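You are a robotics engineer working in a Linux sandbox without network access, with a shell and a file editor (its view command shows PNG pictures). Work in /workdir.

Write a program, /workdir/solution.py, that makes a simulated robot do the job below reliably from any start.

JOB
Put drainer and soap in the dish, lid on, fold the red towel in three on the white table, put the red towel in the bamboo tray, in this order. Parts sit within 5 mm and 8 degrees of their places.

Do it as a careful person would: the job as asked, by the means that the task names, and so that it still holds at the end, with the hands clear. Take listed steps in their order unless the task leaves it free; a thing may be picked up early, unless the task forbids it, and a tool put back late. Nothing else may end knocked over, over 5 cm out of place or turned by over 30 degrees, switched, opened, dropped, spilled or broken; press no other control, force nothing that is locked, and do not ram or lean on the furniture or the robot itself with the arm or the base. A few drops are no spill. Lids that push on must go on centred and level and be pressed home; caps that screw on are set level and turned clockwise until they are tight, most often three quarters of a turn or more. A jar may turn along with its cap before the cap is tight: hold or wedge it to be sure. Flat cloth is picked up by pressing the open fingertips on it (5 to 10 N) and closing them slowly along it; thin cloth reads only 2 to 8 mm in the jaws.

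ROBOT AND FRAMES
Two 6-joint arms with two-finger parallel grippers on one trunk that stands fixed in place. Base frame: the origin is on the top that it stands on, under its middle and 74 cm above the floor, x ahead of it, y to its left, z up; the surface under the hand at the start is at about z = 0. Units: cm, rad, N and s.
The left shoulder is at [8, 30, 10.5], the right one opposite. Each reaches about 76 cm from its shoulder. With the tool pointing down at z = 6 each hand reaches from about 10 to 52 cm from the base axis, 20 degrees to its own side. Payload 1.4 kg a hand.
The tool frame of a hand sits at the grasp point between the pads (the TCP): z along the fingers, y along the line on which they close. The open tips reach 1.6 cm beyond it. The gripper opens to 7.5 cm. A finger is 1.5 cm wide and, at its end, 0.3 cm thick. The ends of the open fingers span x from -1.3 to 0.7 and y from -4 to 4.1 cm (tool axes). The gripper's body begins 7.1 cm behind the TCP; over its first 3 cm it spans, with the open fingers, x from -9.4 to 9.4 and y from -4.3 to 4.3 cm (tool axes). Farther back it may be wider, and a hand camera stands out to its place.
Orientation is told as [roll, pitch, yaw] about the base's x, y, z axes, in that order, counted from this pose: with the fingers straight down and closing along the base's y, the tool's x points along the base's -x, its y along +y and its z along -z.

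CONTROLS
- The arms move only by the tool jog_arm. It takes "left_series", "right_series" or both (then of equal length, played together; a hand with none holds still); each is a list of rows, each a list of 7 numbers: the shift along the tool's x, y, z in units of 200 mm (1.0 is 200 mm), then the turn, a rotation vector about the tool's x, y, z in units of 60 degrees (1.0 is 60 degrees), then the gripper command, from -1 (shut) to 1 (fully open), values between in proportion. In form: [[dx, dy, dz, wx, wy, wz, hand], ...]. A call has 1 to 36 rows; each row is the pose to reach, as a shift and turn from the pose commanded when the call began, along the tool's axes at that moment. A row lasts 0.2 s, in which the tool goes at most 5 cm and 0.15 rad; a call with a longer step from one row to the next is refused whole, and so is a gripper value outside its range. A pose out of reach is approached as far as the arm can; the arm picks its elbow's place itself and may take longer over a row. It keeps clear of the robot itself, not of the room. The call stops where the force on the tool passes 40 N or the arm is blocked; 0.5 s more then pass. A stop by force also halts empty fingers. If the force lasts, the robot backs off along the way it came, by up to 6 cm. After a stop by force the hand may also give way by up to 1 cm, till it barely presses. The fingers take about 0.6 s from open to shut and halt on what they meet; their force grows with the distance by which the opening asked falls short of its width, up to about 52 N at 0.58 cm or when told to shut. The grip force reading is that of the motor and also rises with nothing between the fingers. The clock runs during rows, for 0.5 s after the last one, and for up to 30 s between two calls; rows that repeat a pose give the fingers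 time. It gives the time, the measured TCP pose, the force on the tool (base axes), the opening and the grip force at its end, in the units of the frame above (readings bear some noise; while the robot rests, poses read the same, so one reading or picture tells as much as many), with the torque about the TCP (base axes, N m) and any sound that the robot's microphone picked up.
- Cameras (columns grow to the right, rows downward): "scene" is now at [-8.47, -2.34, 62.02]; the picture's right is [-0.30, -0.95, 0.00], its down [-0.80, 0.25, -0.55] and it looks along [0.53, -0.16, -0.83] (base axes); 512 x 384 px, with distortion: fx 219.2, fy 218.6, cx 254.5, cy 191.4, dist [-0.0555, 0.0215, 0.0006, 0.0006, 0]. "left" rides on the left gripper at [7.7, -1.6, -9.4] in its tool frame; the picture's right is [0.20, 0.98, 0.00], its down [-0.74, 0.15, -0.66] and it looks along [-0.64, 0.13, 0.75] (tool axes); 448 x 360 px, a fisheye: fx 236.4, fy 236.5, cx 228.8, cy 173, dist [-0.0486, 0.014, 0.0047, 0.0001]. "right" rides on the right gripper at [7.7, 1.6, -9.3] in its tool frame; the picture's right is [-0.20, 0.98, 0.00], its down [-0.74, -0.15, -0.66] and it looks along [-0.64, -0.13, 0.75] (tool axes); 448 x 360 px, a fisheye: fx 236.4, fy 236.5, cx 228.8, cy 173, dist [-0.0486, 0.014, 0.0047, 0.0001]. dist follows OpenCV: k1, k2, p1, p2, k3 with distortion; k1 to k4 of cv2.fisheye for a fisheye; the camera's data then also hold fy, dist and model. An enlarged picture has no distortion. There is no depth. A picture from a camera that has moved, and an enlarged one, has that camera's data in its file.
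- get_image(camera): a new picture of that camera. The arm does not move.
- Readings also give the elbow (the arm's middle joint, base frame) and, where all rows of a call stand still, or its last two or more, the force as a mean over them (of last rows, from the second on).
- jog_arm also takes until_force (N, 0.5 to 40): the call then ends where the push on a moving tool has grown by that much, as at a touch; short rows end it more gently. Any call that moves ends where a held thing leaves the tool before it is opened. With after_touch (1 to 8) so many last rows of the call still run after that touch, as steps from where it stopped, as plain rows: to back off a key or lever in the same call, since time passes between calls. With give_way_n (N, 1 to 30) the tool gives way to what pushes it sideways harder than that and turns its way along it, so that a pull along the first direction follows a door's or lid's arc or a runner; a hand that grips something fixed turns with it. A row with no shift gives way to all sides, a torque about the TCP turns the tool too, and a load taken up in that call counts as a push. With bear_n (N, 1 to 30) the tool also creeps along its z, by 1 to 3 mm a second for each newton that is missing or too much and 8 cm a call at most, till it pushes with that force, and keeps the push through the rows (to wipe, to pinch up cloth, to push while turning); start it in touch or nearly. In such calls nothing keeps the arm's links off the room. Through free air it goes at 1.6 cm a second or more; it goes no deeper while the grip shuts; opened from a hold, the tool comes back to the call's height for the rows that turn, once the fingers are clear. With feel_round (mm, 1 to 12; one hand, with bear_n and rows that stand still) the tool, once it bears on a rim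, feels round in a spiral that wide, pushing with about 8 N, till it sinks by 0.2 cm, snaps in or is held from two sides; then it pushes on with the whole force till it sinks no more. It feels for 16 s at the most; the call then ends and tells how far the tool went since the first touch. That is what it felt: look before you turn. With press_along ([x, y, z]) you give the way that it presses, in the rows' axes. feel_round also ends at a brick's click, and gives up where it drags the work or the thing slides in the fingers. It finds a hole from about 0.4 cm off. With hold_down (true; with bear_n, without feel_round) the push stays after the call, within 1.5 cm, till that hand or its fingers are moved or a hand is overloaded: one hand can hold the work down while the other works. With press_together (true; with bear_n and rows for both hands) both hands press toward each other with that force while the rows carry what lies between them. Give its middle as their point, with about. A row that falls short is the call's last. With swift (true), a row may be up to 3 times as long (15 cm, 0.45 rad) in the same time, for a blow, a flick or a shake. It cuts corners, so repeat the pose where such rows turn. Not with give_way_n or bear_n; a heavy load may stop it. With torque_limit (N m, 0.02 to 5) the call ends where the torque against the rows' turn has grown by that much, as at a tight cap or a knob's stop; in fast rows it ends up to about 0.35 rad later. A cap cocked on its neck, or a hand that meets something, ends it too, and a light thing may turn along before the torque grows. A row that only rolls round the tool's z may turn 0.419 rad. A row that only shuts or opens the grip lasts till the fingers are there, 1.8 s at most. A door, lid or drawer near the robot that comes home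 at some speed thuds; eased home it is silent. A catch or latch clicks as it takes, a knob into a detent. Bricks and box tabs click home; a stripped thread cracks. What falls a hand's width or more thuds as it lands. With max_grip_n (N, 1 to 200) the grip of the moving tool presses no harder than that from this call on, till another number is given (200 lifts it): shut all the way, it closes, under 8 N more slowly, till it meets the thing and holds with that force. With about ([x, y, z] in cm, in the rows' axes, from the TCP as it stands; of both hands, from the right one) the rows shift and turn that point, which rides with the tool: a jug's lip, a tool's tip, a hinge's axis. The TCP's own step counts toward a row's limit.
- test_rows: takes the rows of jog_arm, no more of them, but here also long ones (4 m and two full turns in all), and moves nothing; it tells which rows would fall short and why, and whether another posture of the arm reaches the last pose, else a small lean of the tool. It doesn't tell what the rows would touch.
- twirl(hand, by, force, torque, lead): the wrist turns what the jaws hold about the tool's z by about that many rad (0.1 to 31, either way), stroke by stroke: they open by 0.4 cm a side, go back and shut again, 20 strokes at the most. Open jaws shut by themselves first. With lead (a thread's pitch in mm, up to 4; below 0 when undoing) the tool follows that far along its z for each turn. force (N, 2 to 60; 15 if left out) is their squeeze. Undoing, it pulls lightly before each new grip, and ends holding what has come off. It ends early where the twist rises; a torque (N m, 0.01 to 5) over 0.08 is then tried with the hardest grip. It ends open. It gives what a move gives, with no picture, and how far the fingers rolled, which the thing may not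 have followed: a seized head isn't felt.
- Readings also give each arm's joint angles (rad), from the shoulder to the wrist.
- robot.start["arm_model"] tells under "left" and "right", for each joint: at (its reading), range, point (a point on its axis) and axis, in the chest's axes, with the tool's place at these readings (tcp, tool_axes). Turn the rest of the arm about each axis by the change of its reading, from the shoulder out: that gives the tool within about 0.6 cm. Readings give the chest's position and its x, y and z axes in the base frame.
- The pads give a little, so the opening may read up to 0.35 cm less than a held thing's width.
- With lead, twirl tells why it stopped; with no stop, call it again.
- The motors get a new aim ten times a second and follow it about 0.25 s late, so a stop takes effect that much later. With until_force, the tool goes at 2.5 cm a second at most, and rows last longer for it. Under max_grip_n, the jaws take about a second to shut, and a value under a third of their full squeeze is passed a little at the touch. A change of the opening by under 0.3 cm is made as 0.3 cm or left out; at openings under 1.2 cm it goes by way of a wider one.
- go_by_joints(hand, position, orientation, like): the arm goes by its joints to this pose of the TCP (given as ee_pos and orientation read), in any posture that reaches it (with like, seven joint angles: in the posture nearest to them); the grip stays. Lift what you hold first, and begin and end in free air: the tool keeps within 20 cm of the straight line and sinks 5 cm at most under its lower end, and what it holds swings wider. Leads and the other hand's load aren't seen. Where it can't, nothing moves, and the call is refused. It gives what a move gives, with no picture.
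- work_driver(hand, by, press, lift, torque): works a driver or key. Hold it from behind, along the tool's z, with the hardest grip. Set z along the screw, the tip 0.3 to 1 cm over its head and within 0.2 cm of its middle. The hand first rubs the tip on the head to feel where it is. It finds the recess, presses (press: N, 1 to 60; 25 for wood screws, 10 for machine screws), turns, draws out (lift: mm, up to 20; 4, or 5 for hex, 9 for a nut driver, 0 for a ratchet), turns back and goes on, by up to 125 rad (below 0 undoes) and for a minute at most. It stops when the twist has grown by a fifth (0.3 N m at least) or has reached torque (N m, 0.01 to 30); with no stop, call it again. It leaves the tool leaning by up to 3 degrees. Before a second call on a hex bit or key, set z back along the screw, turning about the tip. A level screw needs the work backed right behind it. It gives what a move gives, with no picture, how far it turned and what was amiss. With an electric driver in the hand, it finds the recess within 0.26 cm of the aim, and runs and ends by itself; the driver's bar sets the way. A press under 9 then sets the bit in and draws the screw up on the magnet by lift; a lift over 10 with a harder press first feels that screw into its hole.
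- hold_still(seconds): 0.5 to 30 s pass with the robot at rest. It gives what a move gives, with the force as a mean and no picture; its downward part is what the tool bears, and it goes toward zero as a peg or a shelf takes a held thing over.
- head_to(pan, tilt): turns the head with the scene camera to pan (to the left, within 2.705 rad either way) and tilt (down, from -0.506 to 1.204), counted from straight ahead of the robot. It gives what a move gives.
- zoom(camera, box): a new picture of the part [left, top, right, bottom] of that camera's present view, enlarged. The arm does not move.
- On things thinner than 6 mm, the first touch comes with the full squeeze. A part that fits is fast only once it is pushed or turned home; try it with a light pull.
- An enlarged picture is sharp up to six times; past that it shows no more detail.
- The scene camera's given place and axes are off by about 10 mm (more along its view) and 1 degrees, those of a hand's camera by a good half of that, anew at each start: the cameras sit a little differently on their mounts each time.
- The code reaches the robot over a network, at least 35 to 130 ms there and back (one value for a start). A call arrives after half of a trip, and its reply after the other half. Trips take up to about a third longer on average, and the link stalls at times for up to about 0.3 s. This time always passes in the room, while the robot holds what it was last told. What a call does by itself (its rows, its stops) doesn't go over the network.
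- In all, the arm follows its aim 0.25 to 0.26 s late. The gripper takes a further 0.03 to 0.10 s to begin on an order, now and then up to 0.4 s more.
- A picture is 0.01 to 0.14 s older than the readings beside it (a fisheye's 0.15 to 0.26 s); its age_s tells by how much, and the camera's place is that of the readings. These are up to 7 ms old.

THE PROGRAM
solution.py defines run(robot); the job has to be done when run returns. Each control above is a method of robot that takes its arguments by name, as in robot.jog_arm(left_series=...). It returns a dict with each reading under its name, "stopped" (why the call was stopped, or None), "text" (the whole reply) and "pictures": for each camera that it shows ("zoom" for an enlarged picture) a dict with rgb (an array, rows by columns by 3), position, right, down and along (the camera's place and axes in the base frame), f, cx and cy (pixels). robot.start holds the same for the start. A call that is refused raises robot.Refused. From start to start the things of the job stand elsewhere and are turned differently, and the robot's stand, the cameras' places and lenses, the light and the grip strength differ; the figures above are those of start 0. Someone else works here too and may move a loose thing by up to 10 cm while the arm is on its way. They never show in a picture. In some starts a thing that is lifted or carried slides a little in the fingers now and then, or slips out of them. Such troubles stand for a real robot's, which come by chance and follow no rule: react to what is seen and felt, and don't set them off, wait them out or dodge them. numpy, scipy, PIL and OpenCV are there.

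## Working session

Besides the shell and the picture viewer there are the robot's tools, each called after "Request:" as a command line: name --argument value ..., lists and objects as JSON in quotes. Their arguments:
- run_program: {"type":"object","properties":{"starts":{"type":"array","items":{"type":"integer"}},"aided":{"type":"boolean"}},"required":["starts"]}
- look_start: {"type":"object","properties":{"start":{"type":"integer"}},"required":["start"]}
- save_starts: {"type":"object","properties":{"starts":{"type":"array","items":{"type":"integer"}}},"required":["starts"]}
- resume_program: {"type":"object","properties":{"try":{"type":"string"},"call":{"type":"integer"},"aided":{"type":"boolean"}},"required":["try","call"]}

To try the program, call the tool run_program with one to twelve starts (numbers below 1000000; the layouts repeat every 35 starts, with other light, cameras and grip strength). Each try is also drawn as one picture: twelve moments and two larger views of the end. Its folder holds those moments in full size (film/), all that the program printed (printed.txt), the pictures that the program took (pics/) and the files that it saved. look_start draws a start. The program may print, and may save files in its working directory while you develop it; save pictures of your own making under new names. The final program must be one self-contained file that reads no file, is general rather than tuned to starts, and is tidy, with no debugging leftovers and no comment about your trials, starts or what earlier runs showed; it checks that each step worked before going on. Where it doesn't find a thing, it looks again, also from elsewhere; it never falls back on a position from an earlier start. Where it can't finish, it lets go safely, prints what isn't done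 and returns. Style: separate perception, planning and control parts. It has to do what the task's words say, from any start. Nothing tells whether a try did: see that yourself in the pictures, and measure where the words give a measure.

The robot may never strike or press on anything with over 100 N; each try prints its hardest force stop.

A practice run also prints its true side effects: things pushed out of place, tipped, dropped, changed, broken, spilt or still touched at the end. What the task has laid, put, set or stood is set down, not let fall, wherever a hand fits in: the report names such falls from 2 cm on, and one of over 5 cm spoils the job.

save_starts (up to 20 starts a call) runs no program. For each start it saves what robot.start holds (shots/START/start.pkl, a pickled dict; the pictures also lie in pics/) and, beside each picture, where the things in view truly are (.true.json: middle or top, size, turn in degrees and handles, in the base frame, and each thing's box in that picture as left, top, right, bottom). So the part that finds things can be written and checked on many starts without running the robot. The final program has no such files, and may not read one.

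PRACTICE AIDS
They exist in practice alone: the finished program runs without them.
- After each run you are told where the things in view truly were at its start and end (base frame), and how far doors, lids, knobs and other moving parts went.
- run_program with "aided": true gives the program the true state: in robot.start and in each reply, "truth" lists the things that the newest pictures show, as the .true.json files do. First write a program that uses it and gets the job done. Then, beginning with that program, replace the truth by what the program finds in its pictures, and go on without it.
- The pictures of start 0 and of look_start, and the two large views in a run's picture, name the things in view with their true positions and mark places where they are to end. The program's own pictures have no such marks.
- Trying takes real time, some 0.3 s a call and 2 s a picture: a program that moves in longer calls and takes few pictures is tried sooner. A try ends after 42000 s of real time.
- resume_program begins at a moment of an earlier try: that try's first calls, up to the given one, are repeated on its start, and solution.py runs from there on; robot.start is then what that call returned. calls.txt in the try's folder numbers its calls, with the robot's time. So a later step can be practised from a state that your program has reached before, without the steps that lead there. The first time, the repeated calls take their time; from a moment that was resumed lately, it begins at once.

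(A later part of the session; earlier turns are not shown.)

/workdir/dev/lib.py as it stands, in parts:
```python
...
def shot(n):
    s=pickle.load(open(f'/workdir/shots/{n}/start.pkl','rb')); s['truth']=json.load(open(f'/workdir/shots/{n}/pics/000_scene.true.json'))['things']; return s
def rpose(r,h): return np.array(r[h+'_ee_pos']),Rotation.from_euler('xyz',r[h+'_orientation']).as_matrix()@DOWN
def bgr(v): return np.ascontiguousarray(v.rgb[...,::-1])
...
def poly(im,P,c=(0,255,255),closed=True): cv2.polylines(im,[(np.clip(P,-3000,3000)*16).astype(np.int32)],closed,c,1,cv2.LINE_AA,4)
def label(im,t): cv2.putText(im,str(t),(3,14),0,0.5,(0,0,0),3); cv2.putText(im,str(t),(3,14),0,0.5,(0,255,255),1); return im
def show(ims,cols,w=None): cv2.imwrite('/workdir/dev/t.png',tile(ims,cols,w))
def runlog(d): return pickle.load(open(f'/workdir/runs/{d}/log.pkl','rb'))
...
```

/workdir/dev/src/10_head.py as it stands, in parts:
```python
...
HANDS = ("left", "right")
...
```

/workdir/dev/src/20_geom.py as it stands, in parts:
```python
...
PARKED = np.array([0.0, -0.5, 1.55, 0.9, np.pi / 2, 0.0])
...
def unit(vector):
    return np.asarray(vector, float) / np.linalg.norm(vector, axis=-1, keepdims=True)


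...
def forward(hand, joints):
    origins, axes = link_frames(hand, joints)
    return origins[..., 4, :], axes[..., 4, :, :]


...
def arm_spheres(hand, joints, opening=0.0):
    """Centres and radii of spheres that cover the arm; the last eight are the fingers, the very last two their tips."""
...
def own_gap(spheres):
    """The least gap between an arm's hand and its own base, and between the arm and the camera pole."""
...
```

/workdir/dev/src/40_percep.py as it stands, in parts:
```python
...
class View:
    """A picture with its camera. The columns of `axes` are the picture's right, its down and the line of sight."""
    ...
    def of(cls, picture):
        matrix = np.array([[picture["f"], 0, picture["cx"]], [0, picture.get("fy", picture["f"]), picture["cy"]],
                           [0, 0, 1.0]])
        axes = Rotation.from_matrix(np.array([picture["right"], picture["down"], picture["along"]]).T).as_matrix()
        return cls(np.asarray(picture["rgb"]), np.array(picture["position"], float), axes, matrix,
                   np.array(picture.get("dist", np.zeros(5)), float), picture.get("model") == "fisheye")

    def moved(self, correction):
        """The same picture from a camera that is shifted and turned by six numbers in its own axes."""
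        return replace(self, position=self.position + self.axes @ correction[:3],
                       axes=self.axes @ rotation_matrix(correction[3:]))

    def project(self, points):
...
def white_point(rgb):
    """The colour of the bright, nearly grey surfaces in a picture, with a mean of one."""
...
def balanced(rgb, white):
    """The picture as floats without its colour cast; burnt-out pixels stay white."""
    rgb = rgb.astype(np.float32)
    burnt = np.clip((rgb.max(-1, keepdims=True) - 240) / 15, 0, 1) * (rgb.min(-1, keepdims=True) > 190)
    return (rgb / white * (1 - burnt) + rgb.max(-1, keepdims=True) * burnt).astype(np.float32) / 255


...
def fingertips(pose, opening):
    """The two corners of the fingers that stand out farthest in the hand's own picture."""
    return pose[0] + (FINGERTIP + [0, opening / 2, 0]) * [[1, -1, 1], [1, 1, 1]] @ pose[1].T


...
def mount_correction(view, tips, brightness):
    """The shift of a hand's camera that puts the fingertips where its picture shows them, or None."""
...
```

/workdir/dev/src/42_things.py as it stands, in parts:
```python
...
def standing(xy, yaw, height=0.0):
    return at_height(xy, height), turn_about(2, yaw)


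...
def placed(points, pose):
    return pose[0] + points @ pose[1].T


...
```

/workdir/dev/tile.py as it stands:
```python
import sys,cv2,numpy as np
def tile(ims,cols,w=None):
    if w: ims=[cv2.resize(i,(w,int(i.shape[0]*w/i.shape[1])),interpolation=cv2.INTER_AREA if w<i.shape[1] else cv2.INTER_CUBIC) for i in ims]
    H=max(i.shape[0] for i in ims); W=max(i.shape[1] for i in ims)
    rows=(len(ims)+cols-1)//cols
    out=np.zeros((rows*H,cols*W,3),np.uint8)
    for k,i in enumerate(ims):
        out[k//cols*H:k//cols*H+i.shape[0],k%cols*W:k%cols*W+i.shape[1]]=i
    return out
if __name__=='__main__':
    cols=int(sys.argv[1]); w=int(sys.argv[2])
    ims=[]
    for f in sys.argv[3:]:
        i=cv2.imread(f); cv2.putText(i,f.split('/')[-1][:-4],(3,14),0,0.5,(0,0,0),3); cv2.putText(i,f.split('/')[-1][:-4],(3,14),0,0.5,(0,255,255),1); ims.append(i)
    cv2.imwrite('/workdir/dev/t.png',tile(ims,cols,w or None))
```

```bash
cd /workdir && cat > dev/t12.py <<'E'
exec(open('/workdir/dev/lib.py').read())
cam=np.array([-8.24,0,61.9]); P=[]
for n in range(35):
    for t in shot(n)['truth']:
        if 'centre' in t and 'size' in t and t['name'] not in ('succulent','lint roller'):
            p=standing(t['centre'][:2],np.radians(t['yaw'])); P.append(placed(np.array([[a*(t['size'][0]/2+2),b*(t['size'][1]/2+2),1] for a in (-1,0,1) for b in (-1,0,1)]),p))
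P=np.concatenate(P)
def occ(h,q,P):
    c,r=arm_spheres(h,q,7.5); d=unit(P-cam); t=np.clip((c-cam)@d.T,0,np.linalg.norm(P-cam,axis=1)); dist=np.linalg.norm(cam+t[...,None]*d[None]-c[:,None],axis=-1); return (dist<r[:,None]+0.7).any(0)
res=[]
for q in itertools.product((-0.4,-0.2,0,0.2),(-0.7,-0.5,-0.3),(1.0,1.25,1.55),(0.5,0.9,1.2),(np.pi/2,),(-1.0,0,1.0)):
    q=np.array(q); o=sum(occ(h,q,P).sum() for h in HANDS); p,R=forward('left',q); res.append((o,q,p,own_gap(arm_spheres('left',q)),occ('left',q,PLATE_HOLES[:4]).sum()))
res.sort(key=lambda r:r[0]+np.abs(r[1]-PARKED).sum())
for r in res[:12]: print(r)
print([r for r in res if np.allclose(r[1],PARKED)])
E
python3 dev/t12.py
```

```text
(np.int64(43), array([ 0.2 , -0.7 ,  1.25,  0.9 ,  1.57,  0.  ]), array([22.73, 26.61, 53.22]), np.float64(13.226513596362427), np.int64(4))
(np.int64(43), array([ 0.2 , -0.7 ,  1.  ,  0.9 ,  1.57,  0.  ]), array([16.28, 27.92, 60.45]), np.float64(13.226513596362427), np.int64(4))
(np.int64(43), array([ 0.2 , -0.7 ,  1.25,  0.5 ,  1.57,  0.  ]), array([21.41, 26.88, 62.83]), np.float64(13.226513596362427), np.int64(4))
(np.int64(43), array([ 0.2 , -0.7 ,  1.  ,  1.2 ,  1.57,  0.  ]), array([16.56, 27.86, 53.16]), np.float64(13.226513596362427), np.int64(4))
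(np.int64(43), array([ 0.2 , -0.7 ,  1.  ,  0.5 ,  1.57,  0.  ]), array([12.67, 28.65, 69.44]), np.float64(13.226513596362427), np.int64(4))
(np.int64(43), array([ 0.2 , -0.7 ,  1.55,  0.9 ,  1.57, -1.  ]), array([28.95, 29.13, 44.73]), np.float64(13.226513596362427), np.int64(4))
(np.int64(43), array([ 0.2 , -0.7 ,  1.25,  0.9 ,  1.57, -1.  ]), array([23.23, 30.29, 55.23]), np.float64(13.226513596362427), np.int64(4))
(np.int64(43), array([ 0.2 , -0.7 ,  1.25,  0.9 ,  1.57,  1.  ]), array([21.75, 23.02, 55.23]), np.float64(13.226513596362427), np.int64(4))
(np.int64(43), array([ 0.2 , -0.7 ,  1.55,  0.5 ,  1.57, -1.  ]), array([29.68, 28.99, 54.29]), np.float64(13.226513596362427), np.int64(4))
(np.int64(44), array([ 0.2 , -0.7 ,  1.55,  0.5 ,  1.57,  0.  ]), array([29.38, 25.26, 52.32]), np.float64(13.226513596362427), np.int64(4))
(np.int64(43), array([ 0.2 , -0.7 ,  1.55,  0.5 ,  1.57,  1.  ]), array([28.2 , 21.71, 54.29]), np.float64(13.226513596362427), np.int64(4))
(np.int64(43), array([ 0.2 , -0.7 ,  1.  ,  0.9 ,  1.57, -1.  ]), array([16.3 , 31.7 , 62.34]), np.float64(13.226513596362427), np.int64(4))
[(np.int64(71), array([ 0.  , -0.5 ,  1.55,  0.9 ,  1.57,  0.  ]), array([34.3 , 30.  , 38.06]), np.float64(13.764441182350797), np.int64(4))]
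```

```bash
cd /workdir && cat > dev/t12.py <<'E'
exec(open('/workdir/dev/lib.py').read())
FINGER=np.array([[0.55,0,1.6],[0.55,0.35,1.6],[-0.6,0,1.6],[-0.6,0.35,1.6],[0.6,0,-1],[-1.3,0,-1],[0.3,0,-5.5],[-4,0,-5.5],[0.5,2.4,-5.0],[-4,2.2,-5.5]])
def finger_mask(view,pose,opening):
    out=[]
    for side in (-1,1):
        P=placed((FINGER+[0,opening/2,0])*[1,side,1],pose); P=(P[:,None,None]+(P[None,:,None]-P[:,None,None])*np.array([0,0.25,0.5])[:,None]).reshape(-1,3)
        out.append(cv2.convexHull(view.project(P).astype(np.float32))[:,0])
    return out
st,log=runlog('017_start372'); ims=[]; last=st; M={}
for n,name,kw,r in log:
    if 'left_ee_pos' in r: last=r
    for h in HANDS:
        if h in r.get('pictures',{}):
            v=View.of(r['pictures'][h]); w=last[h+'_width']; pose=rpose(last,h)
            if h not in M:
                b=balanced(v.rgb,white_point(v.rgb)); M[h]=mount_correction(v,fingertips(pose,w),b.max(-1))
            v=v.moved(M[h]); im=np.clip(bgr(v).astype(float)**0.7*5.2,0,255).astype(np.uint8)
            for P in finger_mask(v,pose,w): poly(im,P)
            ims.append(label(im,f'{h} {w}'))
show([ims[i] for i in (0,1,2,4,6,8)],3,600)
E
python3 dev/t12.py
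```

```text
(no output)
```

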